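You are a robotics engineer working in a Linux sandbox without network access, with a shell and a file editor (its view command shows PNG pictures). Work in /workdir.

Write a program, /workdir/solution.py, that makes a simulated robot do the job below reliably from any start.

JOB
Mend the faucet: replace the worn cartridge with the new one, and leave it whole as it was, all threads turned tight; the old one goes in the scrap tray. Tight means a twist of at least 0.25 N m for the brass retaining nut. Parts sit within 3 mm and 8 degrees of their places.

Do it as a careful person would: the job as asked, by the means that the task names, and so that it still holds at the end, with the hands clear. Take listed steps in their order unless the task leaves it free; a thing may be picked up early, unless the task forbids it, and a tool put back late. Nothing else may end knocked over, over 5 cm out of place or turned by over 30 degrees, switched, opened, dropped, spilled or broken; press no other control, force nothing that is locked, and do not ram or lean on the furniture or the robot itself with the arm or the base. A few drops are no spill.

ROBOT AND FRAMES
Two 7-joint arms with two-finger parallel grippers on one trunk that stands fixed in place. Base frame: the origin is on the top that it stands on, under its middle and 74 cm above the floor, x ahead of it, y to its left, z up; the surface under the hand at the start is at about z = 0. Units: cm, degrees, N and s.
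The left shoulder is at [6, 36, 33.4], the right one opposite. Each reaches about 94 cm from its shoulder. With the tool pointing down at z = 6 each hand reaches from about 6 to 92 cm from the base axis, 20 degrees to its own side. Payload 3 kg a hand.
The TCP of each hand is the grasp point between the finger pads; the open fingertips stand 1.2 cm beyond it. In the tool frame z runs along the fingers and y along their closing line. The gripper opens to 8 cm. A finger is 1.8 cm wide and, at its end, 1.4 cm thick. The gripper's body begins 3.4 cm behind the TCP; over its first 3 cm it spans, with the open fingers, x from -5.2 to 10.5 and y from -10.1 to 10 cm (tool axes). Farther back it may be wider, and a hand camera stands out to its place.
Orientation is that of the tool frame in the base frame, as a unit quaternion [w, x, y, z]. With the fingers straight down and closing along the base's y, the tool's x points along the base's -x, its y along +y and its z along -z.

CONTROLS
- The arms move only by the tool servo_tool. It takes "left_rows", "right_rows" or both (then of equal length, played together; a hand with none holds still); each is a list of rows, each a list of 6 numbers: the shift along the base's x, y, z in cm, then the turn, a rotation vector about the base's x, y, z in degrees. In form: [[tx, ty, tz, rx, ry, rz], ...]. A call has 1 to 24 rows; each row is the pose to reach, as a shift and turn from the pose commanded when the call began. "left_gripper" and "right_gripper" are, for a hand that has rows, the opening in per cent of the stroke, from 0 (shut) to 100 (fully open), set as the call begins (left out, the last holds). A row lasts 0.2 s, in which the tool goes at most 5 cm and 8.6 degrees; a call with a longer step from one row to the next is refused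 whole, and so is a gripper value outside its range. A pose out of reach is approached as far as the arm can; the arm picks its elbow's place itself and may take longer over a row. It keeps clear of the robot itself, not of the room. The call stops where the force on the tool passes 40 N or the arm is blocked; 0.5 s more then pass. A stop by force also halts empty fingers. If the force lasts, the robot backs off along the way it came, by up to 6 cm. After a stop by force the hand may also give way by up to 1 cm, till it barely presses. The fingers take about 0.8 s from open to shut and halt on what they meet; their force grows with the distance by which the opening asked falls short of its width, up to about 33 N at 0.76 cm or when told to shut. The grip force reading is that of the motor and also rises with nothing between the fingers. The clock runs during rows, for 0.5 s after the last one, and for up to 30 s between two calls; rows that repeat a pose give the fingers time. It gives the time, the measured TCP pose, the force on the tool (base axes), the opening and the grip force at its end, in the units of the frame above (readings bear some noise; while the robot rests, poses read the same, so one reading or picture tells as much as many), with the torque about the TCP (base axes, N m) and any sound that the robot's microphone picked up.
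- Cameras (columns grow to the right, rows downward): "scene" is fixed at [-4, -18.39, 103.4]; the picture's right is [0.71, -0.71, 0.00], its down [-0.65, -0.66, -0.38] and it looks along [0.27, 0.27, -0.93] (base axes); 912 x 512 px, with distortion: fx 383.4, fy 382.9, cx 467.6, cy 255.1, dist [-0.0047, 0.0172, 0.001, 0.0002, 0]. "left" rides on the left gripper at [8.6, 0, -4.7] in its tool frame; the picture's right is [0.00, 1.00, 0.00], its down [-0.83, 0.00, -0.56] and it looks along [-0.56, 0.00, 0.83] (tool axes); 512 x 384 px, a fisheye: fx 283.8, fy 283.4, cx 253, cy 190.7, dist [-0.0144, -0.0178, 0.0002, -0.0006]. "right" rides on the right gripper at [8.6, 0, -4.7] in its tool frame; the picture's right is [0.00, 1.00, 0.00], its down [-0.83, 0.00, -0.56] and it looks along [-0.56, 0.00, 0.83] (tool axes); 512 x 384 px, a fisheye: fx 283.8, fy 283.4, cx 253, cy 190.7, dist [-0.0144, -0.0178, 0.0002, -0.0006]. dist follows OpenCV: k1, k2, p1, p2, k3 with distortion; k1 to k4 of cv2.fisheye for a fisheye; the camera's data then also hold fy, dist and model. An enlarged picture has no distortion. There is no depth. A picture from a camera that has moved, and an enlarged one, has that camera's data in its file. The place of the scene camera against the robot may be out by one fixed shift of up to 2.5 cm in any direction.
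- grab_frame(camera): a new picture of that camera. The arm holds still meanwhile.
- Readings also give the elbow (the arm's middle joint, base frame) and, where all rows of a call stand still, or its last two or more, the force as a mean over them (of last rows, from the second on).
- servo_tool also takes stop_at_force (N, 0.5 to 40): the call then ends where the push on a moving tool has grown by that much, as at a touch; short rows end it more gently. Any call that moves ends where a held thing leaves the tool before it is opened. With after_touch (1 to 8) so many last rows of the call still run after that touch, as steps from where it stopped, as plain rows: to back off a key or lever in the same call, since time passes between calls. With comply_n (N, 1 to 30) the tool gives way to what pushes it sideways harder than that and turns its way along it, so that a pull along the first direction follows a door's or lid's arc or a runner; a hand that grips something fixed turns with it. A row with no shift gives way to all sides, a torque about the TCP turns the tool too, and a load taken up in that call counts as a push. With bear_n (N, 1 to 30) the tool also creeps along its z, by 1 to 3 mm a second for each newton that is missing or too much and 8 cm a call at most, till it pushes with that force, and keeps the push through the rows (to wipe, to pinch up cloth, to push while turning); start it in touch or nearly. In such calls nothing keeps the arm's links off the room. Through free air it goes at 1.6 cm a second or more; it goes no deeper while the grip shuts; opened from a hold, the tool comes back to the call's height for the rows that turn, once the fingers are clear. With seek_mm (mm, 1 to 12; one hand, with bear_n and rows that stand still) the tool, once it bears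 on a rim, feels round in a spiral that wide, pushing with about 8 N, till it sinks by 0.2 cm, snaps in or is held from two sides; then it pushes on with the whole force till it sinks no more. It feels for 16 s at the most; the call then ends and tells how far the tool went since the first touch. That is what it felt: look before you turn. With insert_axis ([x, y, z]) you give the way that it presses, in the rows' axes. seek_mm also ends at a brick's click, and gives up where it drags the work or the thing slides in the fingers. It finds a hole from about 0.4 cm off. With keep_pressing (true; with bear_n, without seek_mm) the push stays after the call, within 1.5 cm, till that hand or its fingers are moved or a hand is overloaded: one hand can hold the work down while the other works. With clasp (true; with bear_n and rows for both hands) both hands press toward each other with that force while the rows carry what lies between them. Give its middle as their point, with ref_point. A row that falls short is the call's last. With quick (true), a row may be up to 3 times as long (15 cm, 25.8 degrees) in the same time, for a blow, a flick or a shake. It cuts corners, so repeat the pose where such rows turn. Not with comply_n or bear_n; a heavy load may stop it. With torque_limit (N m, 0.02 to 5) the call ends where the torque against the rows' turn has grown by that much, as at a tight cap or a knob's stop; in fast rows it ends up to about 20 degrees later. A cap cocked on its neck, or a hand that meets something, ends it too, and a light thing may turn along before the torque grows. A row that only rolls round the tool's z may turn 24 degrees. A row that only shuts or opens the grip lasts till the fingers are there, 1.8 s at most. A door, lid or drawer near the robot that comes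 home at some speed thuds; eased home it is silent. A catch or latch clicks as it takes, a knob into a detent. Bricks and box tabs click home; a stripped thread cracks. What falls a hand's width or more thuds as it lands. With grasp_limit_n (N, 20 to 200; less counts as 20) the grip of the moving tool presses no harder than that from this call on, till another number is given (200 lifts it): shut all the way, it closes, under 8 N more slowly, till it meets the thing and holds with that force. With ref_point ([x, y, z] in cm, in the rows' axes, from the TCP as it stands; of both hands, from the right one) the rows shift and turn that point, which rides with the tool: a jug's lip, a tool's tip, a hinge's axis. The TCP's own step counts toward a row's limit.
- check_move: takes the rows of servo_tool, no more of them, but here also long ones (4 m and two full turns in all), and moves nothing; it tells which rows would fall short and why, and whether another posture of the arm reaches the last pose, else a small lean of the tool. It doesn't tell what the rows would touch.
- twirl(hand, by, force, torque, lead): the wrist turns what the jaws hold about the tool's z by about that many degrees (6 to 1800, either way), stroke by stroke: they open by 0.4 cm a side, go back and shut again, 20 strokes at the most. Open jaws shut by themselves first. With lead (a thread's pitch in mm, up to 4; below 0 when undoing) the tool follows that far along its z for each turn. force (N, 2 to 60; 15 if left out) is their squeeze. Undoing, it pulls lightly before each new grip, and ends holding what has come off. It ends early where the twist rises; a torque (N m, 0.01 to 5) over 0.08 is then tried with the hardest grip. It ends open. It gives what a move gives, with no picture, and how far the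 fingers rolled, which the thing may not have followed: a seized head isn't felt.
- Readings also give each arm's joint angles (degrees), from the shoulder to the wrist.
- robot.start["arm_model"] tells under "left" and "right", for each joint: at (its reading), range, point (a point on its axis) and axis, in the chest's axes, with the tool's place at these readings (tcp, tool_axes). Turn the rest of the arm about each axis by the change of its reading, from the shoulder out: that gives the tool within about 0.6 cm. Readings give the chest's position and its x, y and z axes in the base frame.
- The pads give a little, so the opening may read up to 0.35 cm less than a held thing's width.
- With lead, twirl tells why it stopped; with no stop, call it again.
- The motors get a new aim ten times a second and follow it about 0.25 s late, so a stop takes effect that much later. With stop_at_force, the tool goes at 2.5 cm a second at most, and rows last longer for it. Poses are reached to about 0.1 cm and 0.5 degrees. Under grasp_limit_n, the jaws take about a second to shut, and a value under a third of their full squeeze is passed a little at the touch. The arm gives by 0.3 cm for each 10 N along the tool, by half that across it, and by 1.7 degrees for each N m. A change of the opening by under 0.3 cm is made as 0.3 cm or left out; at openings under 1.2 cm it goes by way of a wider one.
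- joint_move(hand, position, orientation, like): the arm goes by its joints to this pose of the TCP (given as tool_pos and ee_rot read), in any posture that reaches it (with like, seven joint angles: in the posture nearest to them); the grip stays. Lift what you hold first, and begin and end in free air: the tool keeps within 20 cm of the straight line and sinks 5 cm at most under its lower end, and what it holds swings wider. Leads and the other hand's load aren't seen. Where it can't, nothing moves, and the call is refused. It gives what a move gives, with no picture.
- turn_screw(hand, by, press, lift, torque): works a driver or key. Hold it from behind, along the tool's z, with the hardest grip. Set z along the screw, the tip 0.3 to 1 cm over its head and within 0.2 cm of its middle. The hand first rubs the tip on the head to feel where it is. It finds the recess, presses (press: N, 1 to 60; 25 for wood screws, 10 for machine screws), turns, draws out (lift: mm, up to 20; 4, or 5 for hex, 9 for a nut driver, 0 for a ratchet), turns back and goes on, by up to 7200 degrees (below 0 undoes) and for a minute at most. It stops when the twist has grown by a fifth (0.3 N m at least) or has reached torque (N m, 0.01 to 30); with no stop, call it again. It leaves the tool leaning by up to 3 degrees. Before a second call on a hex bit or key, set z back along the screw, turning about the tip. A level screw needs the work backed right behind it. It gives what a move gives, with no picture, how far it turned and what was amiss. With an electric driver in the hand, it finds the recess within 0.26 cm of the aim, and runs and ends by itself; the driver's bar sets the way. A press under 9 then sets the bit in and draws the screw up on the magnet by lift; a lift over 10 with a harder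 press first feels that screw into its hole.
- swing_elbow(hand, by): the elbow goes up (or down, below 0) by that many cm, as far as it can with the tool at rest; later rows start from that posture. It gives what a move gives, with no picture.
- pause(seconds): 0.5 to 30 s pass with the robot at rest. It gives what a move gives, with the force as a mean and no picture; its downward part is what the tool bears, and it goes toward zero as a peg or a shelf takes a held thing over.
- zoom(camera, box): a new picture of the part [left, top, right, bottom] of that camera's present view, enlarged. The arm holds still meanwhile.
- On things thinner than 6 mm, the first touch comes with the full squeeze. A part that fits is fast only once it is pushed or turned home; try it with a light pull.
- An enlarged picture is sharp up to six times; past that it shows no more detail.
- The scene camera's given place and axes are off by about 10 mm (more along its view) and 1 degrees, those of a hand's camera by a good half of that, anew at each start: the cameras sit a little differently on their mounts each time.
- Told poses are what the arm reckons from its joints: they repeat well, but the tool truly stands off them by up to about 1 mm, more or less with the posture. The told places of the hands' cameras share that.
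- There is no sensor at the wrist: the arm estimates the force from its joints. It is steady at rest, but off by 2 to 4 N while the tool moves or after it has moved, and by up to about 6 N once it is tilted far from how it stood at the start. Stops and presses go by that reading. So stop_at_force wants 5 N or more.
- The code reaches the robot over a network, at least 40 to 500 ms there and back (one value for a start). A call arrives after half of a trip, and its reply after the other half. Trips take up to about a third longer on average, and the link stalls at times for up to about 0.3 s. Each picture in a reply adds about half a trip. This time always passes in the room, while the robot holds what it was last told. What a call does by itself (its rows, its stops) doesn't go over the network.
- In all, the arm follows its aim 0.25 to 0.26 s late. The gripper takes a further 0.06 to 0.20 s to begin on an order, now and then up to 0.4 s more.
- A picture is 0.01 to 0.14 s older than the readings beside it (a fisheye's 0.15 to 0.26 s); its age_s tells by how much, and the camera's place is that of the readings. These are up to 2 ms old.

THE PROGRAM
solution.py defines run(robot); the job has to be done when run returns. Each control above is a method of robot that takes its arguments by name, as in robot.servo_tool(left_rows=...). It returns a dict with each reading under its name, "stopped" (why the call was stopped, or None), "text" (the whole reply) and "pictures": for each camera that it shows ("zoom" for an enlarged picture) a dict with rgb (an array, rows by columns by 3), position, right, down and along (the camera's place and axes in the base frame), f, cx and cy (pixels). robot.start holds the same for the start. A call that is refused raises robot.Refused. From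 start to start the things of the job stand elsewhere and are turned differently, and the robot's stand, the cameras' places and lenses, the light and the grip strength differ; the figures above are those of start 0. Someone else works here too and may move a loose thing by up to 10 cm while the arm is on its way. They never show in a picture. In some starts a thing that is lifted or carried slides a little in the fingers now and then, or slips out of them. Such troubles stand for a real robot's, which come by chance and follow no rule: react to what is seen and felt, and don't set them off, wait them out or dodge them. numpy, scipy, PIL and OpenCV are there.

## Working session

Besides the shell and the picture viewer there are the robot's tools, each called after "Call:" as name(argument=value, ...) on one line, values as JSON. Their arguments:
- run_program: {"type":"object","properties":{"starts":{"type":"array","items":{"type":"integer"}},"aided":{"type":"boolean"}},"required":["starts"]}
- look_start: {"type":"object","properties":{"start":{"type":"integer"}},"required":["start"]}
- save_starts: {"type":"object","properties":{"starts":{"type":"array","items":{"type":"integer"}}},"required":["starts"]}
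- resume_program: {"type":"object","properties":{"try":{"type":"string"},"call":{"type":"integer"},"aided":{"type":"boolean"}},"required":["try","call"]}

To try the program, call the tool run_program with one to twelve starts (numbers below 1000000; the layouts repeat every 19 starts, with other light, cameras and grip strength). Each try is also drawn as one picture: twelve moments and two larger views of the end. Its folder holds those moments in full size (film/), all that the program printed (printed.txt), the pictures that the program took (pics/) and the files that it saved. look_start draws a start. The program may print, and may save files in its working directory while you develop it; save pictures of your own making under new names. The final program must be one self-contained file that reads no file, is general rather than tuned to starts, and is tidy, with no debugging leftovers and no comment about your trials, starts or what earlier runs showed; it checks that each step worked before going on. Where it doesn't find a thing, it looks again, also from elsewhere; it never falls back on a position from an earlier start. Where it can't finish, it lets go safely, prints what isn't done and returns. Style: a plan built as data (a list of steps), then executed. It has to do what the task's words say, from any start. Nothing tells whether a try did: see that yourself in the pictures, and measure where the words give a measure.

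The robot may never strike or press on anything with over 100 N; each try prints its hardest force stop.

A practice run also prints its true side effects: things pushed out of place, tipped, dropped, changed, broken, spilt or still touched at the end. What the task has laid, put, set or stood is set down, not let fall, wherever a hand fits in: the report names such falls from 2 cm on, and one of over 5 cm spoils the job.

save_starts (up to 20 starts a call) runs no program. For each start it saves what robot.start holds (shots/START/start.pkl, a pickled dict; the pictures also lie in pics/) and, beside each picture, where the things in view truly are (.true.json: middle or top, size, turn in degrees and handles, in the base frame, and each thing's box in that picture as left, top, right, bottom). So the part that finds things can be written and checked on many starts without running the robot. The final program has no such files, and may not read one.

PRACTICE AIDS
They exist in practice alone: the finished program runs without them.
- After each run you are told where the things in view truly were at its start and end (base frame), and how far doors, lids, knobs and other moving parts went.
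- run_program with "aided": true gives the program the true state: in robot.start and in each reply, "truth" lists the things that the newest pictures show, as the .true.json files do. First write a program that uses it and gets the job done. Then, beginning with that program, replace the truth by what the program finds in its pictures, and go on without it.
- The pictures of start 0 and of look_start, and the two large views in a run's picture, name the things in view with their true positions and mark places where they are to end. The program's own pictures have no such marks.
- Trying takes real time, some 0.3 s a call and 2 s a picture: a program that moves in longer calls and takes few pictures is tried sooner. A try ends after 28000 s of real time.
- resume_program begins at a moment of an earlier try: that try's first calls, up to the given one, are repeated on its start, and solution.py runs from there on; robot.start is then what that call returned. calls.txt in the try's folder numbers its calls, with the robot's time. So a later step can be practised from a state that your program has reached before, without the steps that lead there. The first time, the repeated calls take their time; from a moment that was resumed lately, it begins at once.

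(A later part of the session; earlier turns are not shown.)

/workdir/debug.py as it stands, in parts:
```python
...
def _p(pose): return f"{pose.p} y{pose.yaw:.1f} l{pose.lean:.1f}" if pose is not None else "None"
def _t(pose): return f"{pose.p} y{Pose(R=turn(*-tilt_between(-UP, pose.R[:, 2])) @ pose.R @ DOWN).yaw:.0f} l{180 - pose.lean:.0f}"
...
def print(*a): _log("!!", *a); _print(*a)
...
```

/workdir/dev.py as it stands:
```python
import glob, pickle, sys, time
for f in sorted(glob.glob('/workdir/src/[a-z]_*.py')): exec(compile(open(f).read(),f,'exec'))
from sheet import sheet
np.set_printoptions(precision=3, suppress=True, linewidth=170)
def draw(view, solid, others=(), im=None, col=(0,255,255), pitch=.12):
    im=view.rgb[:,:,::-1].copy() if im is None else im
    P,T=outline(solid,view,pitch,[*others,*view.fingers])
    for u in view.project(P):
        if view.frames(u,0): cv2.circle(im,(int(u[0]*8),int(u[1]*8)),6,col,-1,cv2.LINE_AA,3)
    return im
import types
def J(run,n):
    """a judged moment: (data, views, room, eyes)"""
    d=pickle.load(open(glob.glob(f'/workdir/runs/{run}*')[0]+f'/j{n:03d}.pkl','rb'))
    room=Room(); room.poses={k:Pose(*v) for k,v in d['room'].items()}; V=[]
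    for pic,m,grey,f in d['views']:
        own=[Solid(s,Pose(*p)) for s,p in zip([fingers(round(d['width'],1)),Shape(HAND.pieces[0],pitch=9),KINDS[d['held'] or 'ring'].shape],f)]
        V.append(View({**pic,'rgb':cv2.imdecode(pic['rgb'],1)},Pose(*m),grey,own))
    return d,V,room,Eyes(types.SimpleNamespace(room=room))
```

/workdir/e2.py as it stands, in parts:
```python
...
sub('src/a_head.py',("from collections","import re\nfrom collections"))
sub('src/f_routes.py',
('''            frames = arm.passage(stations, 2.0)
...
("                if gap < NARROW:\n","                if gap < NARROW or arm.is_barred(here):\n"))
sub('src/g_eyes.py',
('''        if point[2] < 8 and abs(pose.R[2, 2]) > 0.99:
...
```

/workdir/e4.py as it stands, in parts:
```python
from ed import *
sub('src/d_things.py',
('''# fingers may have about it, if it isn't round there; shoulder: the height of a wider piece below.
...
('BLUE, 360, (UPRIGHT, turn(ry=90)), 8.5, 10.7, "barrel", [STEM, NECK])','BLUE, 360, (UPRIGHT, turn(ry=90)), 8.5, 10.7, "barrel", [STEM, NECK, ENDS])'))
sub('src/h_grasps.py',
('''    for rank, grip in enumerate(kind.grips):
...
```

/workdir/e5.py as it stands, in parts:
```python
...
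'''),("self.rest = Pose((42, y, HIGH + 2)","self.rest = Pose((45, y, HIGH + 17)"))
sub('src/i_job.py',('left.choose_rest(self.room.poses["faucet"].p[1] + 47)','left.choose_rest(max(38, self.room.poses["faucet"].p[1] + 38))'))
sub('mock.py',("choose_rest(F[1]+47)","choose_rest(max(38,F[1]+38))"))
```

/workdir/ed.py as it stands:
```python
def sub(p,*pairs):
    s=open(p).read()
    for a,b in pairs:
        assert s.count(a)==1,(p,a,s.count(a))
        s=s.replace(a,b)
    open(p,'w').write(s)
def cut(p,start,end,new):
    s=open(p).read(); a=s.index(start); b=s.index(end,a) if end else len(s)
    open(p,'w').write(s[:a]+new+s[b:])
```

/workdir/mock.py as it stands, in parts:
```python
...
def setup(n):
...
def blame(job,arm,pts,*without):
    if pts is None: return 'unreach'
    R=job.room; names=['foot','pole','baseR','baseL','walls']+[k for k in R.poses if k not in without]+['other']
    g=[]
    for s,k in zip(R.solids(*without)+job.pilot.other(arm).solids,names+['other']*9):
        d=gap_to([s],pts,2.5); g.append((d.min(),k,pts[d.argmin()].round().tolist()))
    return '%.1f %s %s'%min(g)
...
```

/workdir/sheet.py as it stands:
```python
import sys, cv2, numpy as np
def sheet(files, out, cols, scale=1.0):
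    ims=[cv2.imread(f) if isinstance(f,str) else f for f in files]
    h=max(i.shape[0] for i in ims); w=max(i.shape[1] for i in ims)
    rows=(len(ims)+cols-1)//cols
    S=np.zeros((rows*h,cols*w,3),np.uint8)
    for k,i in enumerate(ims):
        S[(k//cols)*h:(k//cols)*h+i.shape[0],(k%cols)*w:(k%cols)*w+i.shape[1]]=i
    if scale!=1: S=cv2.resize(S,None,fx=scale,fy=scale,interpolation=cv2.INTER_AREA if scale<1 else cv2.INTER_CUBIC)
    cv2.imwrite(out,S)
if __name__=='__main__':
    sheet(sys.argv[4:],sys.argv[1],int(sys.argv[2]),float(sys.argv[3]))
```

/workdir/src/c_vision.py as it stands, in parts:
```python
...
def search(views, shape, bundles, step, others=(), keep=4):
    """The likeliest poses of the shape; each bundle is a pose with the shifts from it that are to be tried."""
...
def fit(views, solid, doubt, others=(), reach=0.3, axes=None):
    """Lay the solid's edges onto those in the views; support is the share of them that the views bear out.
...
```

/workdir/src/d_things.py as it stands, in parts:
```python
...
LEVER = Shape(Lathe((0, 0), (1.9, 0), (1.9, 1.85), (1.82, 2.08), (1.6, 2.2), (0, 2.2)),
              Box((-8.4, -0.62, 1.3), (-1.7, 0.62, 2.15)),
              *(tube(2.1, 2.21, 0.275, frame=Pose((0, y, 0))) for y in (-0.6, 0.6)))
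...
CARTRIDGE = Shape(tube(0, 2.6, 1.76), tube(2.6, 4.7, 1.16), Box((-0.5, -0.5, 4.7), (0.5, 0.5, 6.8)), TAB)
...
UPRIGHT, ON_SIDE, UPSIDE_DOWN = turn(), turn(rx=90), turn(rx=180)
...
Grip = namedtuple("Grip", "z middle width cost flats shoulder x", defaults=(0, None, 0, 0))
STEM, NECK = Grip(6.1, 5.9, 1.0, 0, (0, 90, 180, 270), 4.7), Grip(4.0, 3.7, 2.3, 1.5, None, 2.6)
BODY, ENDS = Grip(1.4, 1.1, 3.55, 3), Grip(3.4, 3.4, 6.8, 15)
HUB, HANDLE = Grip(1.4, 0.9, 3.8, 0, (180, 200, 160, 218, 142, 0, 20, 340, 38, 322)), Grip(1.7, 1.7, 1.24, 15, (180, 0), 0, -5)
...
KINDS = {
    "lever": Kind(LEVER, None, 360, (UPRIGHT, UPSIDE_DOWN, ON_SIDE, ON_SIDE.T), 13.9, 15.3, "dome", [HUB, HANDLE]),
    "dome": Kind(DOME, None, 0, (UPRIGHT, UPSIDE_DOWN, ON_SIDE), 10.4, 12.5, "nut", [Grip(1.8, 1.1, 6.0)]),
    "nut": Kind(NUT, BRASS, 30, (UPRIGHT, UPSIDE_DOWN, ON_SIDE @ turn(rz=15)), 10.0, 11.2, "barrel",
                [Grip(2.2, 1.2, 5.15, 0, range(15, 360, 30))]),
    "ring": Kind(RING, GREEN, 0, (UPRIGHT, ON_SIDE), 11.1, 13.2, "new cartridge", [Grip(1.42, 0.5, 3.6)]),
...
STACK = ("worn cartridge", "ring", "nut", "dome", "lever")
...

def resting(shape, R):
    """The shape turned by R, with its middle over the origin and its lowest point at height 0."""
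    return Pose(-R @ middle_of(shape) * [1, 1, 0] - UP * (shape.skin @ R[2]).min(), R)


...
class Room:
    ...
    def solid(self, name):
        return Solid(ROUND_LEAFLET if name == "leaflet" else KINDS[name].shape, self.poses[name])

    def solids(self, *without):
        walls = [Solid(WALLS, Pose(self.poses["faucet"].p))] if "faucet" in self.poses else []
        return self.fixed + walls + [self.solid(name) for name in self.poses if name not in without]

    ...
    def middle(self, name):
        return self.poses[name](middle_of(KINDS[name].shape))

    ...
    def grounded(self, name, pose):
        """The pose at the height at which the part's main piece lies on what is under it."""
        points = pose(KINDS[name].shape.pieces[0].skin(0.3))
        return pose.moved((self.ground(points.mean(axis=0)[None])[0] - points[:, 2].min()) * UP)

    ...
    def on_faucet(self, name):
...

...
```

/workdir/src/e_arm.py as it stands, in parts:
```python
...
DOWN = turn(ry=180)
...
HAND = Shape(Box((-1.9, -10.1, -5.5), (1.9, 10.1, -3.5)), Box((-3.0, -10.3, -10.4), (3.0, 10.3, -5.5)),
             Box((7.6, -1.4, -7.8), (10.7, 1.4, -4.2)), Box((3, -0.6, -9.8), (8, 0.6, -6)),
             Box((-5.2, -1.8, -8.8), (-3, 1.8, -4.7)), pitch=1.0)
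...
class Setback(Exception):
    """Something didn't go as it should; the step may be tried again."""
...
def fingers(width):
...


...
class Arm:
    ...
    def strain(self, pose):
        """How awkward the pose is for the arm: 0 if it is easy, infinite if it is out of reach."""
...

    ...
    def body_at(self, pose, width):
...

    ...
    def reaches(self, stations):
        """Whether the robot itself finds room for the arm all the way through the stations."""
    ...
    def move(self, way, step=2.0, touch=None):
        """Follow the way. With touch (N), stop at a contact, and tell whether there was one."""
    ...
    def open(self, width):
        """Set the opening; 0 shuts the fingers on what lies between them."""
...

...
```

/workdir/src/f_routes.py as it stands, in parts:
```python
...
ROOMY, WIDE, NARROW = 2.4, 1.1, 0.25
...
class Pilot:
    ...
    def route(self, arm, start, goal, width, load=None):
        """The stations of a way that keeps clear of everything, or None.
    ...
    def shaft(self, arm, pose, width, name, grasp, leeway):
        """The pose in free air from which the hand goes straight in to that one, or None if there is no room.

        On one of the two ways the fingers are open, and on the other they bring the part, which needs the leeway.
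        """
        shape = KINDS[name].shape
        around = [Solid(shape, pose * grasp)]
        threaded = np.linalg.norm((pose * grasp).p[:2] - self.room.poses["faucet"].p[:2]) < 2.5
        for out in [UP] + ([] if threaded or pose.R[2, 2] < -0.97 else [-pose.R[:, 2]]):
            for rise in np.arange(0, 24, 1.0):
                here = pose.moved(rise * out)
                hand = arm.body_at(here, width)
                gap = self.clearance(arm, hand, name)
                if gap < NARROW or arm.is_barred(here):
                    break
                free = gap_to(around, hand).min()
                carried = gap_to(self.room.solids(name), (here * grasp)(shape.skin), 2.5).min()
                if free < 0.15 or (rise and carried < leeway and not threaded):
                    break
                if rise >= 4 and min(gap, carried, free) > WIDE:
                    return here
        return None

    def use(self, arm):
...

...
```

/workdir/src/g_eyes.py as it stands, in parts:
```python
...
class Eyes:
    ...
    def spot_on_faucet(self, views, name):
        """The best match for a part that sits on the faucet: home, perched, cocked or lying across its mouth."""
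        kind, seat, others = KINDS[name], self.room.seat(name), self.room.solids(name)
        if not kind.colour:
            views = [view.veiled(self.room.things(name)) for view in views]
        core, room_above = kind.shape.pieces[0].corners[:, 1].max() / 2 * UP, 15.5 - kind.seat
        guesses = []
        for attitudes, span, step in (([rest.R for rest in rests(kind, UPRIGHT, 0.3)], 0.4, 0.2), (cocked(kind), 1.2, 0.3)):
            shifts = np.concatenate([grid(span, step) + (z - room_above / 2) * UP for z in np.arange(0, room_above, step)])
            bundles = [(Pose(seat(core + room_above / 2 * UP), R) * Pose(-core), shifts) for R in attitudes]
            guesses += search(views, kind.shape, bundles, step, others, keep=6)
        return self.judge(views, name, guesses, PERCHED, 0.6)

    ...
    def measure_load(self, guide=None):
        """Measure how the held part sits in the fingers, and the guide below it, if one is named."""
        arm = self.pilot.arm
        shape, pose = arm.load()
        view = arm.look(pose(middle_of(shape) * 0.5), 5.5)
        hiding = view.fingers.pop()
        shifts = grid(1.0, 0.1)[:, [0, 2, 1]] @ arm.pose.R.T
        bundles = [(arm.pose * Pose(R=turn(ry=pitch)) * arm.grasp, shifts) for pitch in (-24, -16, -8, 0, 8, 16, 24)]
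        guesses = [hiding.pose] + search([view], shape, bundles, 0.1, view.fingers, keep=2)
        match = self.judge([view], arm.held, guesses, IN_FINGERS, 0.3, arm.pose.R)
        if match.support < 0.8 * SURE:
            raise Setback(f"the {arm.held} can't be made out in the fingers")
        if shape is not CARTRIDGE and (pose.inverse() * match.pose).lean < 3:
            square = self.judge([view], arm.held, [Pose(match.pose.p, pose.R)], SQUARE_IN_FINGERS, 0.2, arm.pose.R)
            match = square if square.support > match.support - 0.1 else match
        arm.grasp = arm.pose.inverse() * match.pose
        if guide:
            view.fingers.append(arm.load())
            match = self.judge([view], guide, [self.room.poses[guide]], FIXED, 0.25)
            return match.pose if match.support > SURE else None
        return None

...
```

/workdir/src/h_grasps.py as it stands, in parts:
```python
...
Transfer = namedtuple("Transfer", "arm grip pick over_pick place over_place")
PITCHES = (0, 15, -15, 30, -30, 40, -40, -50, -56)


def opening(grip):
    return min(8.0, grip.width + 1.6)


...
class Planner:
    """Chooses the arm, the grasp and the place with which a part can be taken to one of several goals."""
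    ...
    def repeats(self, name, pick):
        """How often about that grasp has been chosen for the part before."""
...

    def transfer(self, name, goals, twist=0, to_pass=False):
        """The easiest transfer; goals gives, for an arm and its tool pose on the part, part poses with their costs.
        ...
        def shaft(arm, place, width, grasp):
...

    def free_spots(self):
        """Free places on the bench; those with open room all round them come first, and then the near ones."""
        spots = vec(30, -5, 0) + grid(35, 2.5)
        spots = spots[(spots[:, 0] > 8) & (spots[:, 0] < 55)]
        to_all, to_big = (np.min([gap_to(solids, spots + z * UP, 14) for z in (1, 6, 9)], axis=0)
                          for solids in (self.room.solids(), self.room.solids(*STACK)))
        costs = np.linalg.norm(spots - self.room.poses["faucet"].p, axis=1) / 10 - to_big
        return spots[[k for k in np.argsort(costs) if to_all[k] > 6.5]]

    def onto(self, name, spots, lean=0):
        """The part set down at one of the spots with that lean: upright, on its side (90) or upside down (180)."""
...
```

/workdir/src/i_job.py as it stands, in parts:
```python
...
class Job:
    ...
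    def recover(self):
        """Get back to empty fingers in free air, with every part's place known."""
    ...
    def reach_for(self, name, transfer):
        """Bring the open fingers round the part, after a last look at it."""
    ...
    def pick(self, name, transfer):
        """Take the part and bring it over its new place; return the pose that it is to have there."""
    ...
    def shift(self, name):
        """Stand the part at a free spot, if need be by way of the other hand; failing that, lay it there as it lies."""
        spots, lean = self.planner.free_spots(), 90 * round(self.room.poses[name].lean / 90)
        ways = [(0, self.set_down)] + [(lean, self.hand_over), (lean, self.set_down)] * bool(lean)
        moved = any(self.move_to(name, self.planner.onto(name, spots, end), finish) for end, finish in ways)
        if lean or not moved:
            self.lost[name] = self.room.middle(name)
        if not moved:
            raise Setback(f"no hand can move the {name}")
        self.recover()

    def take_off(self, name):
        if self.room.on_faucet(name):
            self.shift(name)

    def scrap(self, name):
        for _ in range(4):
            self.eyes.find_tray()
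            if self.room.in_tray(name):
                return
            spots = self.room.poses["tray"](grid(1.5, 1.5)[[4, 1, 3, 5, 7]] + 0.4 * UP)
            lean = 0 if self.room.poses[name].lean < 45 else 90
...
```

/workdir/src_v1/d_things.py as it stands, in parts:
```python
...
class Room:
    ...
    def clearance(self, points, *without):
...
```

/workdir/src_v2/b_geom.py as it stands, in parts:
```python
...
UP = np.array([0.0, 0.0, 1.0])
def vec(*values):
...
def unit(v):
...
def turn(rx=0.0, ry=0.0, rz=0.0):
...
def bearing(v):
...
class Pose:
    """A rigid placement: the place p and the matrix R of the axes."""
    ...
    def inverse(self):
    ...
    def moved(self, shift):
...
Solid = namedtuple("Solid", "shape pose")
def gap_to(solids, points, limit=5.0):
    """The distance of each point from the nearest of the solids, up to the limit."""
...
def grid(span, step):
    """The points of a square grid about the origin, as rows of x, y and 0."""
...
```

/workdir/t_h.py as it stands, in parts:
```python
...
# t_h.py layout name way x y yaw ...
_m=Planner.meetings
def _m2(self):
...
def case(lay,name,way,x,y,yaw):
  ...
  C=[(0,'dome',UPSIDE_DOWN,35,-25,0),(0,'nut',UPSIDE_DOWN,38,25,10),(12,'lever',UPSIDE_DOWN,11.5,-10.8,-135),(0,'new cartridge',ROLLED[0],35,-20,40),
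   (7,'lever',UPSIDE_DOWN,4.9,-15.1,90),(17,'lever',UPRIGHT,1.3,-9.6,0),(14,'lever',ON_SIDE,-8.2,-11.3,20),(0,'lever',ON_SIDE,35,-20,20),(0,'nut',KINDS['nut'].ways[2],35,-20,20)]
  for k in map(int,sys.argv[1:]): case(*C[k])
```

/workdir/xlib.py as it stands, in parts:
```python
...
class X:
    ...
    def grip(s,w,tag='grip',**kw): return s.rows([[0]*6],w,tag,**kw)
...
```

View /workdir/v/a.png

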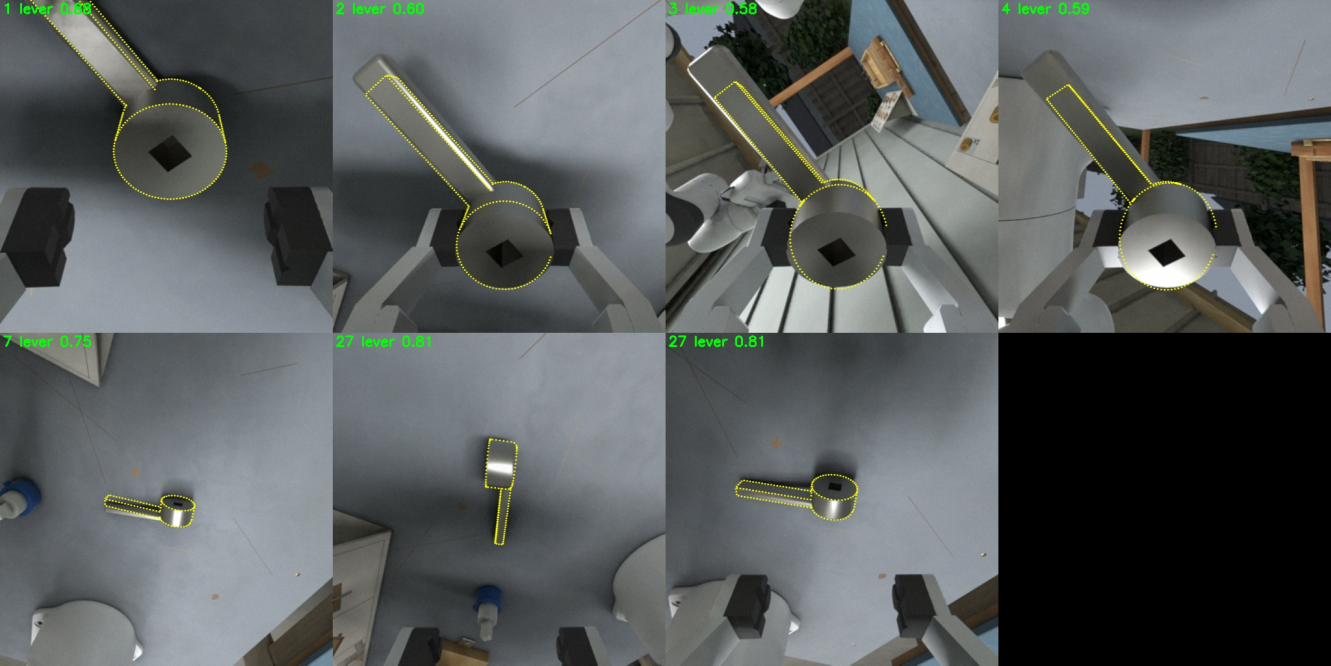

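```bash
cd /workdir; cat > t_f.py <<'E'
from dev import *
d,V,room,eyes=J('038_start48',2); sh=LEVER; t=d['truth']; print(t); ims=[]
for g in d['guesses']:
    g=Pose(*g); m=fit(V,Solid(sh,g),d['doubt'],room.solids('lever'),.3,d['axes'])
    print('guess',g.p,round(g.lean,1),'err',g((sh.low+sh.high)/2)-t['centre'],'->',round(m.support,2),m.pose.p,round(m.pose.lean,1),m.pose((sh.low+sh.high)/2)-t['centre'])
    ims+=[draw(V[0],Solid(sh,g)),draw(V[0],Solid(sh,m.pose))]
sheet(ims,'v/a.png',3,.85)
E
python3 t_f.py
```

```text
{'name': 'faucet lever', 'centre': [35.6, -41.5, 5.2], 'size': [3.8, 10.4, 2.2], 'yaw': -114.0, 'tilt': 180, 'foot_top_z': [4.0, 6.3]}
guess [ 32.622 -40.095   6.194] 180.0 err [ 0.053  0.216 -0.094] -> 0.48 [ 32.665 -40.236   6.164] 179.7 [ 0.103  0.117 -0.15 ]
guess [ 32.644 -40.129   5.969] 172.1 err [-0.014  0.337 -0.665] -> 0.59 [ 32.717 -40.299   5.932] 168.5 [ 0.054  0.362 -0.835]
guess [ 32.539 -39.951   5.873] 164.1 err [-0.23   0.709 -1.078] -> 0.56 [ 32.612 -40.145   5.863] 162.2 [-0.143  0.683 -1.138]
```

View /workdir/v/a.png

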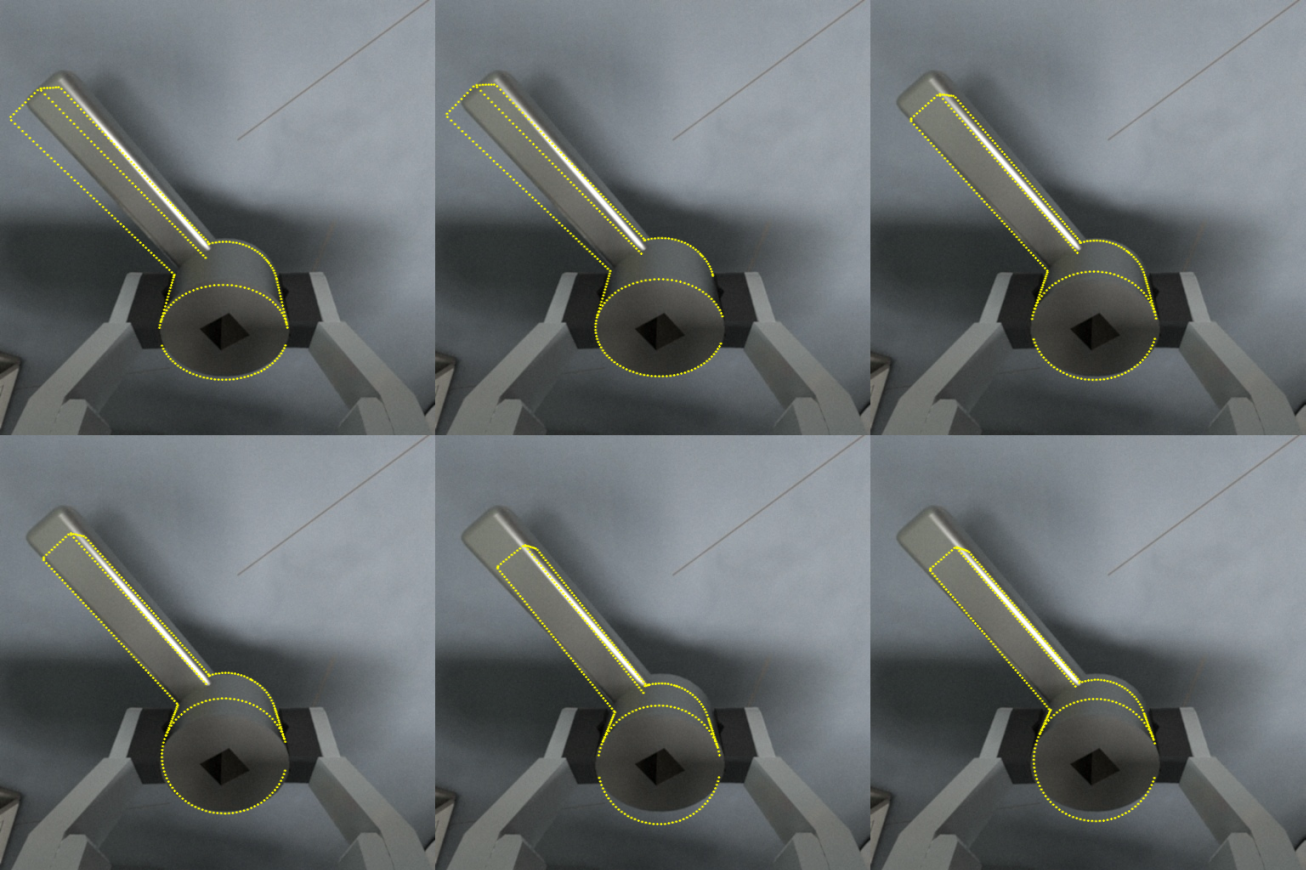

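```bash
cd /workdir; python3 - <<'E'
from ed import *
sub('src/g_eyes.py',
('''        bundles = [(arm.pose * Pose(R=turn(ry=pitch)) * arm.grasp, shifts) for pitch in (-24, -16, -8, 0, 8, 16, 24)]
        guesses = [hiding.pose] + search([view], shape, bundles, 0.1, view.fingers, keep=2)
''','''        bundles = [(arm.pose * Pose(R=turn(ry=pitch)) * arm.grasp * Pose(R=turn(rz=spin)), shifts)
                   for pitch, spin in product(range(-24, 25, 8), range(-12, 13, 2) if shape is LEVER else [0])]
        guesses = [hiding.pose] + search([view], shape, bundles, 0.1, view.fingers, keep=6 if shape is LEVER else 2)
'''))
sub('src/h_grasps.py',
('''    def free_spots(self):
        """Free places on the bench; those with open room all round them come first, and then the near ones."""
        spots = vec(30, -5, 0) + grid(35, 2.5)
        spots = spots[(spots[:, 0] > 8) & (spots[:, 0] < 55)]
        to_all, to_big = (np.min([gap_to(solids, spots + z * UP, 14) for z in (1, 6, 9)], axis=0)
                          for solids in (self.room.solids(), self.room.solids(*STACK)))
        costs = np.linalg.norm(spots - self.room.poses["faucet"].p, axis=1) / 10 - to_big
        return spots[[k for k in np.argsort(costs) if to_all[k] > 6.5]]
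''','''    def elbow_room(self, spots, *without):
        return np.min([gap_to(self.room.solids(*without), spots * [1, 1, 0] + z * UP, 14) for z in (1, 6, 9)], axis=0)

    def free_spots(self):
        """Free places on the bench; those with open room all round them come first, and then the near ones."""
        spots = vec(30, -5, 0) + grid(35, 2.5)
        spots = spots[(spots[:, 0] > 8) & (spots[:, 0] < 55) & (self.elbow_room(spots) > 6.5)]
        costs = np.linalg.norm(spots - self.room.poses["faucet"].p, axis=1) / 10 - self.elbow_room(spots, *STACK)
        return spots[np.argsort(costs)]
'''))
open('src/h_grasps.py','a').write('''
    def strokes(self, name):
        """Shifts, with their costs and heights, that tip a part off its edge or else bring it into the open."""
        shape, pose = self.room.solid(name)
        skin = pose(shape.skin)
        if shape is not CARTRIDGE and abs(pose.lean - 90) < 30:
            return [(3 * side, side * 4 * unit(pose.R[:, 2] * [1, 1, 0]), skin[:, 2].max() - 1.5) for side in (-1, 1)]
        strokes = []
        for length, angle in product((5, 9), range(0, 360, 30)):
            shift = length * turn(rz=angle)[:, 0]
            end = self.room.middle(name) + shift
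            path = skin[skin[:, 2] > skin[:, 2].min() + 0.3] + np.linspace(0.3, 1, 5)[:, None, None] * shift
            if gap_to(self.room.solids(name), path).min() > 0 and end[0] < 55 and abs(end[1]) < 45:
                cost = max(0, 16 - end[0]) - self.elbow_room(end[None], name)[0]
                strokes.append((cost, shift, max(0, skin[:, 2].min()) + 0.35))
        return strokes

    def push(self, name):
        """The easiest stroke of the fingertips against the part, as a transfer without a grip."""
        pilot, (shape, pose), choices = self.pilot, self.room.solid(name), []
        hand = np.r_[fingers(PUSHING).skin, HAND.skin]
        for (cost, shift, height), yaw, pitch in product(self.strokes(name), range(0, 360, 90), PITCHES):
            R = turn(rz=bearing(shift) + yaw) @ DOWN @ turn(ry=pitch)
            centre = Pose(pose(core_of(shape)) * [1, 1, 0] + (height - (fingers(PUSHING).skin @ R[2]).min()) * UP, R)
            starts = (centre.moved(-back * unit(shift)) for back in np.arange(2.5, 12, 0.5))
            start = next((start for start in starts if gap_to([Solid(shape, pose)], start(hand), 1).min() > 0.4), None)
            for arm in pilot.arms if start else ():
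                effort = abs(pitch) / 20 + 2 * (yaw % 180 > 0) + arm.strain(start) + 3 * self.repeats(name, start)
                choices.append((cost + effort, arm, start, shift))
        for cost, arm, start, shift in sorted(choices, key=lambda choice: choice[0]):
            way = [start.moved(share * shift) for share in (0, 0.5, 1)]
            if cost < np.inf and all(pilot.clearance(arm, arm.body_at(at, PUSHING), name) > NARROW for at in way):
                over = pilot.shaft(arm, start, PUSHING, name, start.inverse() * pose, -np.inf)
                if over:
                    pilot.use(arm)
                    there = pilot.route(arm, arm.pose, over, PUSHING)
                    if there and arm.reaches(there + way):
                        self.tried.append((name, start))
                        return Transfer(arm, Grip(0, 0, PUSHING - 1.6), start, over, way[-1], over)
        return None
''')
sub('src/h_grasps.py',("-50, -56)\n","-50, -56)\nPUSHING = 1.6\n"))
sub('src/d_things.py',('''def resting(shape''','''def core_of(shape):
    """The middle of a part's main piece."""
    return shape.pieces[0].corners[:, 1].max() / 2 * UP


def resting(shape'''))
sub('src/g_eyes.py',("kind.shape.pieces[0].corners[:, 1].max() / 2 * UP, 15.5","core_of(kind.shape), 15.5"))
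sub('src/i_job.py',
('''        if lean or not moved:
            self.lost[name] = self.room.middle(name)
        if not moved:
            raise Setback(f"no hand can move the {name}")
        self.recover()
''','''        if lean or not moved:
            self.lost[name] = self.room.middle(name)
        if not moved:
            self.nudge(name)
        self.recover()

    def nudge(self, name):
        """Push a part that can't be gripped where it lies."""
        push = not self.room.on_faucet(name) and self.planner.push(name)
        if not push:
            raise Setback(f"no hand can move the {name}")
        self.reach_for(name, push)
        start = self.arm.pose
        self.arm.move([start.moved(push.place.p - push.pick.p)], 0.4, touch=12)
        self.arm.move([start], 1.0)
'''))
E
sed -i 's/return Transfer(arm, Grip(0, 0, PUSHING - 1.6), start/return Transfer(arm, Grip(0, 0, 0), start/' src/h_grasps.py
python3 - <<'E'
from ed import *
sub('t_h.py',("_m=Planner.meetings","""_p=Planner.push
def _p2(self,name):
    t0=time.time(); t=_p(self,name); print('| push',t and (t.arm.side,_t(t.pick),(t.place.p-t.pick.p).round()),'%.0fs'%(time.time()-t0),end=' '); return t
Planner.push=_p2
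_m=Planner.meetings"""),
("(0,'nut',KINDS['nut'].ways[2],35,-20,20)]","(0,'nut',KINDS['nut'].ways[2],35,-20,20),(0,'new cartridge',UPRIGHT,27.5,-12.5,20),(0,'dome',UPRIGHT,27.5,-12.5,20),(0,'ring',UPRIGHT,26,-9.5,20),(0,'ring',UPRIGHT,6,-5,20)]"))
E
timeout 560 python3 t_h.py 2 4 6 9 11 > m0.txt 2>&1 & timeout 560 python3 t_h.py 5 7 10 12 > m1.txt 2>&1; wait; cat m0.txt m1.txt
```

```text
CASE 12 lever 11.5 -10.8 -135 | lev None | lev None | lev None | push None 2s  FAIL no hand can move the lever 8s
CASE 7 lever 4.9 -15.1 90 | lev None | lev None | lev 11s R (30,-35)y0/30  -> [ 30. -35.   2.] 180 24s
CASE 14 lever -8.2 -11.3 20 | lev None | lev None | lev None | push None 1s  FAIL no hand can move the lever 1s
CASE 0 new cartridge 27.5 -12.5 20 | new 12s None | push None 8s  FAIL no hand can move the new cartridge 19s
CASE 0 ring 26 -9.5 20 | rin 6s None | push None 5s  FAIL no hand can move the ring 11s
CASE 17 lever 1.3 -9.6 0 | lev None | push None 9s  FAIL no hand can move the lever 12s
CASE 0 lever 35 -20 20 | lev None | lev None | lev None | push ('left', '(36,-23)y-70/30', array([-1.,  4.,  0.])) 1s  -> [ 35. -19.   2.] 90 1s
CASE 0 dome 27.5 -12.5 20 | dom 7s None | push None 10s  FAIL no hand can move the dome 17s
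CASE 0 ring 6 -5 20 | rin 6s L (48,-18)y5/40  -> [ 48. -18.  -0.] 0 8s
```

```bash
cd /workdir; cat > t_l.py <<'E'
from t_h import *
from mock import _t
def push(self,name):
    job=JOB[0]; pilot,(shape,pose),out=self.pilot,self.room.solid(name),[]
    hand=np.r_[fingers(PUSHING).skin,HAND.skin]; S=self.strokes(name); print('\n strokes',[(round(c,1),s[:2].round().tolist()) for c,s,h in S])
    for (cost,shift,height),yaw,pitch in product(S,range(0,360,90),PITCHES):
        R=turn(rz=bearing(shift)+yaw)@DOWN@turn(ry=pitch)
        centre=Pose(pose(core_of(shape))*[1,1,0]+(height-(fingers(PUSHING).skin@R[2]).min())*UP,R)
        starts=(centre.moved(-back*unit(shift)) for back in np.arange(2.5,12,.5))
        start=next((s for s in starts if gap_to([Solid(shape,pose)],s(hand),1).min()>.4),None)
        for arm in pilot.arms if start else ():
            g=[blame(job,arm,arm.body_at(start.moved(k*shift),PUSHING),name) for k in (0,.5,1)]
            if 'unreach' in g: continue
            b=min(g,key=lambda s:float(s.split()[0])); out.append((float(b.split()[0]),arm.side,_t(start),shift.round().tolist(),b,float(b.split()[0])>.25 and bool(pilot.shaft(arm,start,PUSHING,name,start.inverse()*pose,-np.inf))))
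    for o in sorted(out,key=lambda o:-o[0])[:8]: print('  ',o[1:])
Planner.push=push
JOB=[]
import t_h
_s=t_h.setup
def s2(n):
    r=_s(n); JOB[:]=[r[1]]; return r
t_h.setup=s2
case(12,'lever',UPSIDE_DOWN,11.5,-10.8,-135); case(17,'lever',UPRIGHT,1.3,-9.6,0); case(0,'ring',UPRIGHT,27.5,-12.5,0)
E
python3 t_l.py 2>&1 | cut -c1-420
```

```text
CASE 12 lever 11.5 -10.8 -135 | lev None | lev None | lev None 
 strokes [(np.float64(8.8), [-4.0, 8.0]), (np.float64(9.5), [-8.0, 4.0]), (np.float64(6.9), [-9.0, 0.0])]
   ('right', '(15,-13)y150', [-8.0, 4.0, 0.0], '-0.7 new cartridge [13.0, -13.0, 2.0]', False)
   ('right', '(15,-13)y150/15', [-8.0, 4.0, 0.0], '-1.0 foot [6.0, 1.0, 8.0]', False)
   ('left', '(15,-13)y150/15', [-8.0, 4.0, 0.0], '-1.0 foot [6.0, 1.0, 8.0]', False)
   ('left', '(15,-13)y150/15', [-8.0, 4.0, 0.0], '-1.2 faucet [21.0, -9.0, 6.0]', False)
   ('right', '(15,-13)y-30/15', [-8.0, 4.0, 0.0], '-1.2 faucet [21.0, -9.0, 6.0]', False)
   ('left', '(15,-13)y-30/15', [-8.0, 4.0, 0.0], '-1.2 faucet [21.0, -9.0, 6.0]', False)
   ('left', '(14,-16)y30/15', [-4.0, 8.0, 0.0], '-1.3 foot [4.0, -1.0, 8.0]', False)
   ('right', '(15,-13)y-30', [-8.0, 4.0, 0.0], '-1.3 foot [1.0, -3.0, 6.0]', False)
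 FAIL no hand can move the lever 8s
CASE 17 lever 1.3 -9.6 0 | lev 6s None 
 strokes [(np.float64(2.9), [5.0, 0.0]), (np.float64(6.1), [4.0, 2.0]), (np.float64(10.2), [3.0, 4.0]), (np.float64(15.8), [-4.0, 2.0]), (np.float64(13.9), [-5.0, 0.0]), (np.float64(11.1), [-4.0, -3.0]), (np.float64(7.7), [-3.0, -4.0]), (np.float64(4.5), [-0.0, -5.0]), (np.float64(2.3), [3.0, -4.0]), (np.float64(1.5), [4.0, -3.0]), (np.float64(-1.7), [9.0, 0.0]), (np.float64(4.0), [8.0, 4.0]), (np.float64(20.2), [-8.
   ('right', '(-7,-5)y60/50', [4.0, -3.0, 0.0], '0.9 foot [-13.0, -3.0, 6.0]', False)
   ('right', '(-5,-13)y30/56', [4.0, 2.0, 0.0], '0.6 foot [-9.0, -3.0, 7.0]', False)
   ('right', '(6,-12)y-120/30', [-4.0, 2.0, 0.0], '0.6 baseR [9.0, -27.0, 14.0]', False)
   ('right', '(6,-12)y60/15', [-4.0, 2.0, 0.0], '0.6 foot [-6.0, -3.0, 8.0]', False)
   ('right', '(6,-12)y60/30', [-4.0, 2.0, 0.0], '0.5 baseR [2.0, -27.0, 21.0]', False)
   ('right', '(-5,-13)y30/50', [4.0, 2.0, 0.0], '0.3 foot [-8.0, -3.0, 8.0]', False)
   ('right', '(-5,-13)y120', [4.0, 2.0, 0.0], '0.3 foot [7.0, -3.0, 9.0]', False)
   ('right', '(-1,-13)y60/30', [3.0, 4.0, 0.0], '0.3 baseR [2.0, -27.0, 14.0]', False)
 FAIL no hand can move the lever 22s
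CASE 0 ring 27.5 -12.5 0 | rin None 
 strokes [(np.float64(-3.5), [5.0, 0.0]), (np.float64(-3.8), [4.0, 2.0]), (np.float64(-2.8), [3.0, 4.0]), (np.float64(-0.8), [-4.0, 2.0]), (np.float64(-3.1), [-5.0, 0.0]), (np.float64(-3.9), [-4.0, -3.0]), (np.float64(-2.9), [-3.0, -4.0]), (np.float64(-1.0), [-0.0, -5.0]), (np.float64(-0.1), [3.0, -4.0]), (np.float64(-2.1), [4.0, -3.0]), (np.float64(-7.2), [9.0, 0.0]), (np.float64(-7.8), [8.0, 4.0]), (np.float64(-4.8
   ('left', '(24,-14)y-150/40', [4.0, 2.0, 0.0], '-0.7 faucet [28.0, -13.0, 10.0]', False)
   ('right', '(28,-8)y-0', [-0.0, -5.0, 0.0], '-0.7 faucet [30.0, -18.0, 10.0]', False)
   ('left', '(28,-8)y-0', [-0.0, -5.0, 0.0], '-0.7 faucet [30.0, -18.0, 10.0]', False)
   ('right', '(28,-8)y180', [-0.0, -5.0, 0.0], '-0.7 faucet [30.0, -18.0, 10.0]', False)
   ('left', '(28,-8)y180', [-0.0, -5.0, 0.0], '-0.7 faucet [30.0, -18.0, 10.0]', False)
   ('right', '(28,-7)y180/56', [-0.0, -5.0, 0.0], '-0.7 faucet [27.0, -5.0, 1.0]', False)
   ('left', '(28,-7)y180/56', [-0.0, -5.0, 0.0], '-0.7 faucet [27.0, -5.0, 1.0]', False)
   ('right', '(28,-7)y180/56', [-0.0, -9.0, 0.0], '-0.7 faucet [27.0, -5.0, 1.0]', False)
 FAIL no hand can move the ring 19s
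```

```bash
cd /workdir; python3 - <<'E'
from ed import *
sub('src/f_routes.py',
('''        for out in [UP] + ([] if threaded or pose.R[2, 2] < -0.97 else [-pose.R[:, 2]]):
''','''        across = unit(np.cross(UP, pose.R[:, 1]))
        slants = [-pose.R[:, 2]] * int(pose.R[2, 2] > -0.97) + [unit(UP + across), unit(UP - across)]
        for out in [UP] + slants * (not threaded):
'''))
E
cat > t_s.py <<'E'
from mock import *
import mock
from mock import _t
Planner.transfer=mock._tr
rng=np.random.default_rng(int(sys.argv[1])); n=0; res=[]
while n<int(sys.argv[2]):
    lay=int(rng.integers(19)); rob,job=setup(lay); R=job.room; R.poses.pop('lever'); F=R.poses['faucet'].p
    way=[UPRIGHT,UPSIDE_DOWN][rng.integers(2)]; p=F+vec(rng.uniform(-26,-6),rng.uniform(-14,14),0)
    pose=R.grounded('lever',resting(LEVER,turn(rz=rng.uniform(0,360))@way).moved(p)); pts=pose(LEVER.skin)
    if gap_to(R.solids(),pts[pts[:,2]>pts[:,2].min()+.3]).min()<.1: continue
    n+=1; R.poses['lever']=pose; t0=time.time(); P=job.planner; sp=P.free_spots(); lean=90*round(pose.lean/90)
    t=P.transfer('lever',P.onto('lever',sp,lean)); r='grasp '+_t(t.pick)+t.arm.side[0] if t else None
    if not t: t=P.push('lever'); r='push %s'%(t.place.p-t.pick.p).round() if t else 'NONE'
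    print(lay,p[:2].round(),round(pose.yaw),lean,r,'%.0fs'%(time.time()-t0),flush=True)
E
timeout 570 python3 t_s.py 1 22 > m0.txt 2>&1 & timeout 570 python3 t_s.py 2 22 > m1.txt 2>&1; wait; cat m0.txt m1.txt
```

```text
8 [16.  0.] -18 180 push [0. 5. 0.] 8s
4 [5. 9.] 147 0 push [-4. -2.  0.] 11s
14 [6. 6.] 100 180 NONE 9s
8 [12. 13.] -30 180 grasp (12,13)y8/15r 4s
8 [7. 9.] 22 0 grasp (7,9)y-158/15r 3s
8 [14. 13.] 94 180 push [-3. -4.  0.] 7s
6 [ 7. 10.] -89 180 grasp (7,10)y-127/15r 8s
1 [8. 5.] -77 0 NONE 8s
16 [ 8. -4.] 29 0 NONE 7s
7 [ 2. -8.] -130 180 push [-4. -3.  0.] 9s
16 [11. -5.] 174 180 NONE 7s
6 [ 5. 13.] 9 180 grasp (5,13)y29/30r 6s
9 [15.  9.] -41 180 grasp (15,9)y101/15r 2s
1 [-4.  8.] 76 180 NONE 9s
16 [-7. 14.] 59 180 NONE 306s
10 [-3. -7.] 152 0 NONE 10s
9 [ 5. 10.] -132 180 grasp (5,10)y-152/15r 6s
17 [12. -4.] 46 0 grasp (12,-4)y-172/15r 3s
5 [  4. -11.] 73 0 push [-3. -4.  0.] 21s
2 [12.  3.] -87 180 grasp (12,3)y73/30r 7s
10 [ 6. -8.] 48 0 push [-5.  0.  0.] 20s
17 [ 12. -16.] -83 180 grasp (12,-16)y-121l 5s
15 [ 2. 19.] 33 0 NONE 10s
10 [10.  2.] 54 0 NONE 9s
17 [ 10. -13.] 67 180 grasp (10,-13)y47/15r 6s
13 [-6. -3.] -42 0 NONE 8s
11 [ 8. 10.] 158 180 grasp (8,10)y16/15r 4s
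9 [9. 9.] 179 180 grasp (9,9)y19/15r 5s
5 [13. -3.] -9 180 NONE 7s
14 [7. 2.] 71 180 NONE 4s
18 [0. 8.] 41 0 NONE 8s
1 [  8. -11.] 162 0 grasp (8,-11)y-38/15l 5s
15 [ 8. 13.] -178 180 grasp (8,13)y22/15r 31s
1 [-3. 12.] -78 0 NONE 106s
1 [ -3. -14.] -62 0 grasp (-3,-14)y98r 9s
9 [-2. 13.] 161 0 push [-5.  0.  0.] 103s
14 [-8. -5.] 76 180 NONE 64s
1 [ 5. 11.] -48 0 push [-4. -2.  0.] 24s
4 [-2. 13.] -139 180 NONE 45s
18 [2. 8.] 139 0 NONE 12s
9 [13.  9.] -163 0 grasp (13,9)y-3/15r 4s
11 [ 5. 13.] -142 180 grasp (5,13)y-104/15r 6s
0 [-3. 11.] -159 180 NONE 22s
9 [-3. 11.] -118 0 NONE 29s
```

```bash
cd /workdir; python3 - <<'E'
from ed import *
cut('src/h_grasps.py',"    def strokes(self",None,'''    def strokes(self, name):
        """Where shut fingertips may come down, how low, and shifts that then tip the part over or bring it out."""
        kind, pose = KINDS[name], self.room.poses[name]
        skin, core = pose(kind.shape.skin), pose(core_of(kind.shape))
        if kind.shape is not CARTRIDGE and abs(pose.lean - 90) < 30:
            axis = unit(pose.R[:, 2] * [1, 1, 0])
            return [([core + 3.6 * side], core[2] + 0.4, [-5 * side]) for side in (axis, -axis)]
        shifts = np.array([length * turn(rz=angle)[:, 0] for length in (0, 5, 9) for angle in range(0, 360, 30)])
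        ends = self.room.middle(name) + shifts
        merits = self.elbow_room(ends, name) - np.maximum(16 - ends[:, 0], 0) - np.maximum(ends[:, 0] - 50, 0)
        raised, shares = skin[skin[:, 2] > skin[:, 2].min() + 0.3], np.linspace(0.3, 1, 5)[:, None, None]
        shifts = [shifts[k] for k in np.argsort(-merits) if merits[k] > merits[0] + 1
                  and gap_to(self.room.solids(name), raised + shares * shifts[k]).min() > 0]
        spots = [pose(core_of(kind.shape) + [x, 0, 0]) for x in {grip.x for grip in kind.grips}]
        return [(spots + [core + 1.3 * unit(shift) for shift in shifts[:2]], skin[:, 2].min() + 0.4, shifts)]

    def touch(self, name, spot, lowest, R):
        """The tool pose, turned by R, at which shut fingertips that come down at the spot meet the part."""
        tips = fingers(0).skin @ R.T
        end = tips[tips[:, 2] < tips[:, 2].min() + 0.05].mean(axis=0)
        places = spot * [1, 1, 0] - end + np.arange(lowest + 8, lowest, -0.1)[:, None] * UP
        clear = gap_to([self.room.solid(name)], places[:, None] + tips, 0.5).min(axis=1) > 0.2
        return Pose(places[np.cumprod(clear).sum() - 1], R)

    def nudge(self, name):
        """The easiest stroke of the fingertips that tips or drags the part, as a transfer without a grip."""
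        pilot, pose = self.pilot, self.room.poses[name]
        for spots, lowest, shifts in self.strokes(name):
            choices = []
            for spot, yaw, pitch in product(spots, range(0, 360, 30), PITCHES):
                start = self.touch(name, spot, lowest, turn(rz=yaw) @ DOWN @ turn(ry=pitch))
                choices += [(abs(pitch) / 20 + arm.strain(start) + 3 * self.repeats(name, start), arm, start)
                            for arm in pilot.arms if pilot.clearance(arm, arm.body_at(start, 0), name) > NARROW]
            choices = ((arm, start, pilot.shaft(arm, start, 0, name, start.inverse() * pose, -np.inf))
                       for _, arm, start in sorted(choices, key=lambda choice: choice[0]))
            for shift, (arm, start, over) in product(shifts, islice((entry for entry in choices if entry[2]), 12)):
                way = [start.moved(share * shift) for share in (0, 0.3, 0.6, 1)]
                if all(pilot.clearance(arm, arm.body_at(at, 0), name) > NARROW for at in way):
                    pilot.use(arm)
                    there = pilot.route(arm, arm.pose, over, 0)
                    if there and arm.reaches(there + way):
                        self.tried.append((name, start))
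                        return Transfer(arm, FINGERTIPS, start, over, way[-1], over)
        return None
''')
sub('src/h_grasps.py',("PUSHING = 1.6\n",""),("    return min(8.0, grip.width + 1.6)","    return min(8.0, grip.width + 1.6) if grip.width else 0.0"))
sub('src/d_things.py',("BODY, ENDS = Grip(1.4, 1.1, 3.55, 3), Grip(3.4, 3.4, 6.8, 15)","BODY, ENDS, FINGERTIPS = Grip(1.4, 1.1, 3.55, 3), Grip(3.4, 3.4, 6.8, 15), Grip(0, 0, 0)"))
cut('src/i_job.py',"    def nudge(self","    def take_off(",'''    def nudge(self, name):
        """With the fingertips, tip over or drag out a part that can't be gripped as it lies."""
        stroke = not self.room.on_faucet(name) and self.planner.nudge(name)
        if not stroke:
            raise Setback(f"no hand can move the {name}")
        self.reach_for(name, stroke)
        arm, start = self.arm, self.arm.pose
        arm.move([start.moved(-0.5 * UP)], 0.12, touch=7)
        arm.move([arm.pose.moved(stroke.place.p - stroke.pick.p)], 0.3, touch=25)
        arm.move([arm.pose.moved(UP), start.moved(UP)], 1.0)

''')
sub('t_s.py',("t=P.push('lever')","t=P.nudge('lever')"),("'push %s'%(t.place.p-t.pick.p).round()","'drag %s %s'%((t.place.p-t.pick.p).round(),_t(t.pick))"))
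sub('t_h.py',("_p=Planner.push","_p=Planner.nudge"),("Planner.push=_p2","Planner.nudge=_p2"))
E
timeout 570 python3 t_s.py 2 22 > m0.txt 2>&1 & timeout 570 python3 t_h.py 5 6 7 9 10 11 > m1.txt 2>&1; timeout 300 python3 t_s.py 1 13 >> m1.txt; wait; cat m0.txt m1.txt
```

```text
15 [ 2. 19.] 33 0 drag [9. 0. 0.] (-2,16)y0/30 6s
10 [10.  2.] 54 0 NONE 10s
17 [ 10. -13.] 67 180 grasp (10,-13)y47/15r 8s
13 [-6. -3.] -42 0 NONE 34s
11 [ 8. 10.] 158 180 grasp (8,10)y16/15r 4s
9 [9. 9.] 179 180 grasp (9,9)y19/15r 5s
5 [13. -3.] -9 180 NONE 8s
14 [7. 2.] 71 180 NONE 10s
18 [0. 8.] 41 0 NONE 9s
1 [  8. -11.] 162 0 grasp (8,-11)y-38/15l 5s
15 [ 8. 13.] -178 180 grasp (8,13)y22/15r 31s
1 [-3. 12.] -78 0 NONE 96s
1 [ -3. -14.] -62 0 grasp (-3,-14)y98r 8s
9 [-2. 13.] 161 0 NONE 47s
14 [-8. -5.] 76 180 NONE 115s
1 [ 5. 11.] -48 0 drag [9. 0. 0.] (2,15)y0/40 13s
4 [-2. 13.] -139 180 drag [9. 0. 0.] (1,17)y150/30 10s
18 [2. 8.] 139 0 drag [3. 4. 0.] (5,5)y-120/30 8s
9 [13.  9.] -163 0 grasp (13,9)y-3/15r 2s
11 [ 5. 13.] -142 180 grasp (5,13)y-104/15r 4s
0 [-3. 11.] -159 180 NONE 32s
9 [-3. 11.] -118 0 drag [9. 0. 0.] (-1,16)y0/30 13s
CASE 17 lever 1.3 -9.6 0 | lev None | push None 55s  FAIL no hand can move the lever 58s
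CASE 14 lever -8.2 -11.3 20 | lev None | lev None | lev None | push None 26s  FAIL no hand can move the lever 26s
CASE 0 lever 35 -20 20 | lev None | lev None | lev None | push ('left', '(34,-17)y180/30', array([ 2., -5.,  0.])) 3s  -> [ 35. -19.   2.] 90 4s
CASE 0 new cartridge 27.5 -12.5 20 | new 13s None | push None 3s  FAIL no hand can move the new cartridge 16s
CASE 0 dome 27.5 -12.5 20 | dom 5s None | push ('right', '(29,-12)y30/40', array([8., 4., 0.])) 3s  -> [ 28. -12.   0.] 0 9s
CASE 0 ring 26 -9.5 20 | rin None | push None 6s  FAIL no hand can move the ring 11s
8 [16.  0.] -18 180 drag [ 4. -8.  0.] (16,-1)y30 11s
4 [5. 9.] 147 0 drag [4. 2. 0.] (9,6)y0/15 11s
14 [6. 6.] 100 180 NONE 10s
8 [12. 13.] -30 180 grasp (12,13)y8/15r 5s
8 [7. 9.] 22 0 grasp (7,9)y-158/15r 4s
8 [14. 13.] 94 180 NONE 9s
6 [ 7. 10.] -89 180 grasp (7,10)y-127/15r 16s
1 [8. 5.] -77 0 drag [3. 4. 0.] (6,10)y30/15 16s
16 [ 8. -4.] 29 0 drag [ 3. -4.  0.] (3,-6)y120/30 17s
7 [ 2. -8.] -130 180 drag [ 4. -3.  0.] (3,-8)y120/30 14s
16 [11. -5.] 174 180 drag [-0. -5.  0.] (12,-5)y180/15 14s
6 [ 5. 13.] 9 180 grasp (5,13)y29/30r 11s
9 [15.  9.] -41 180 grasp (15,9)y101/15r 3s
```

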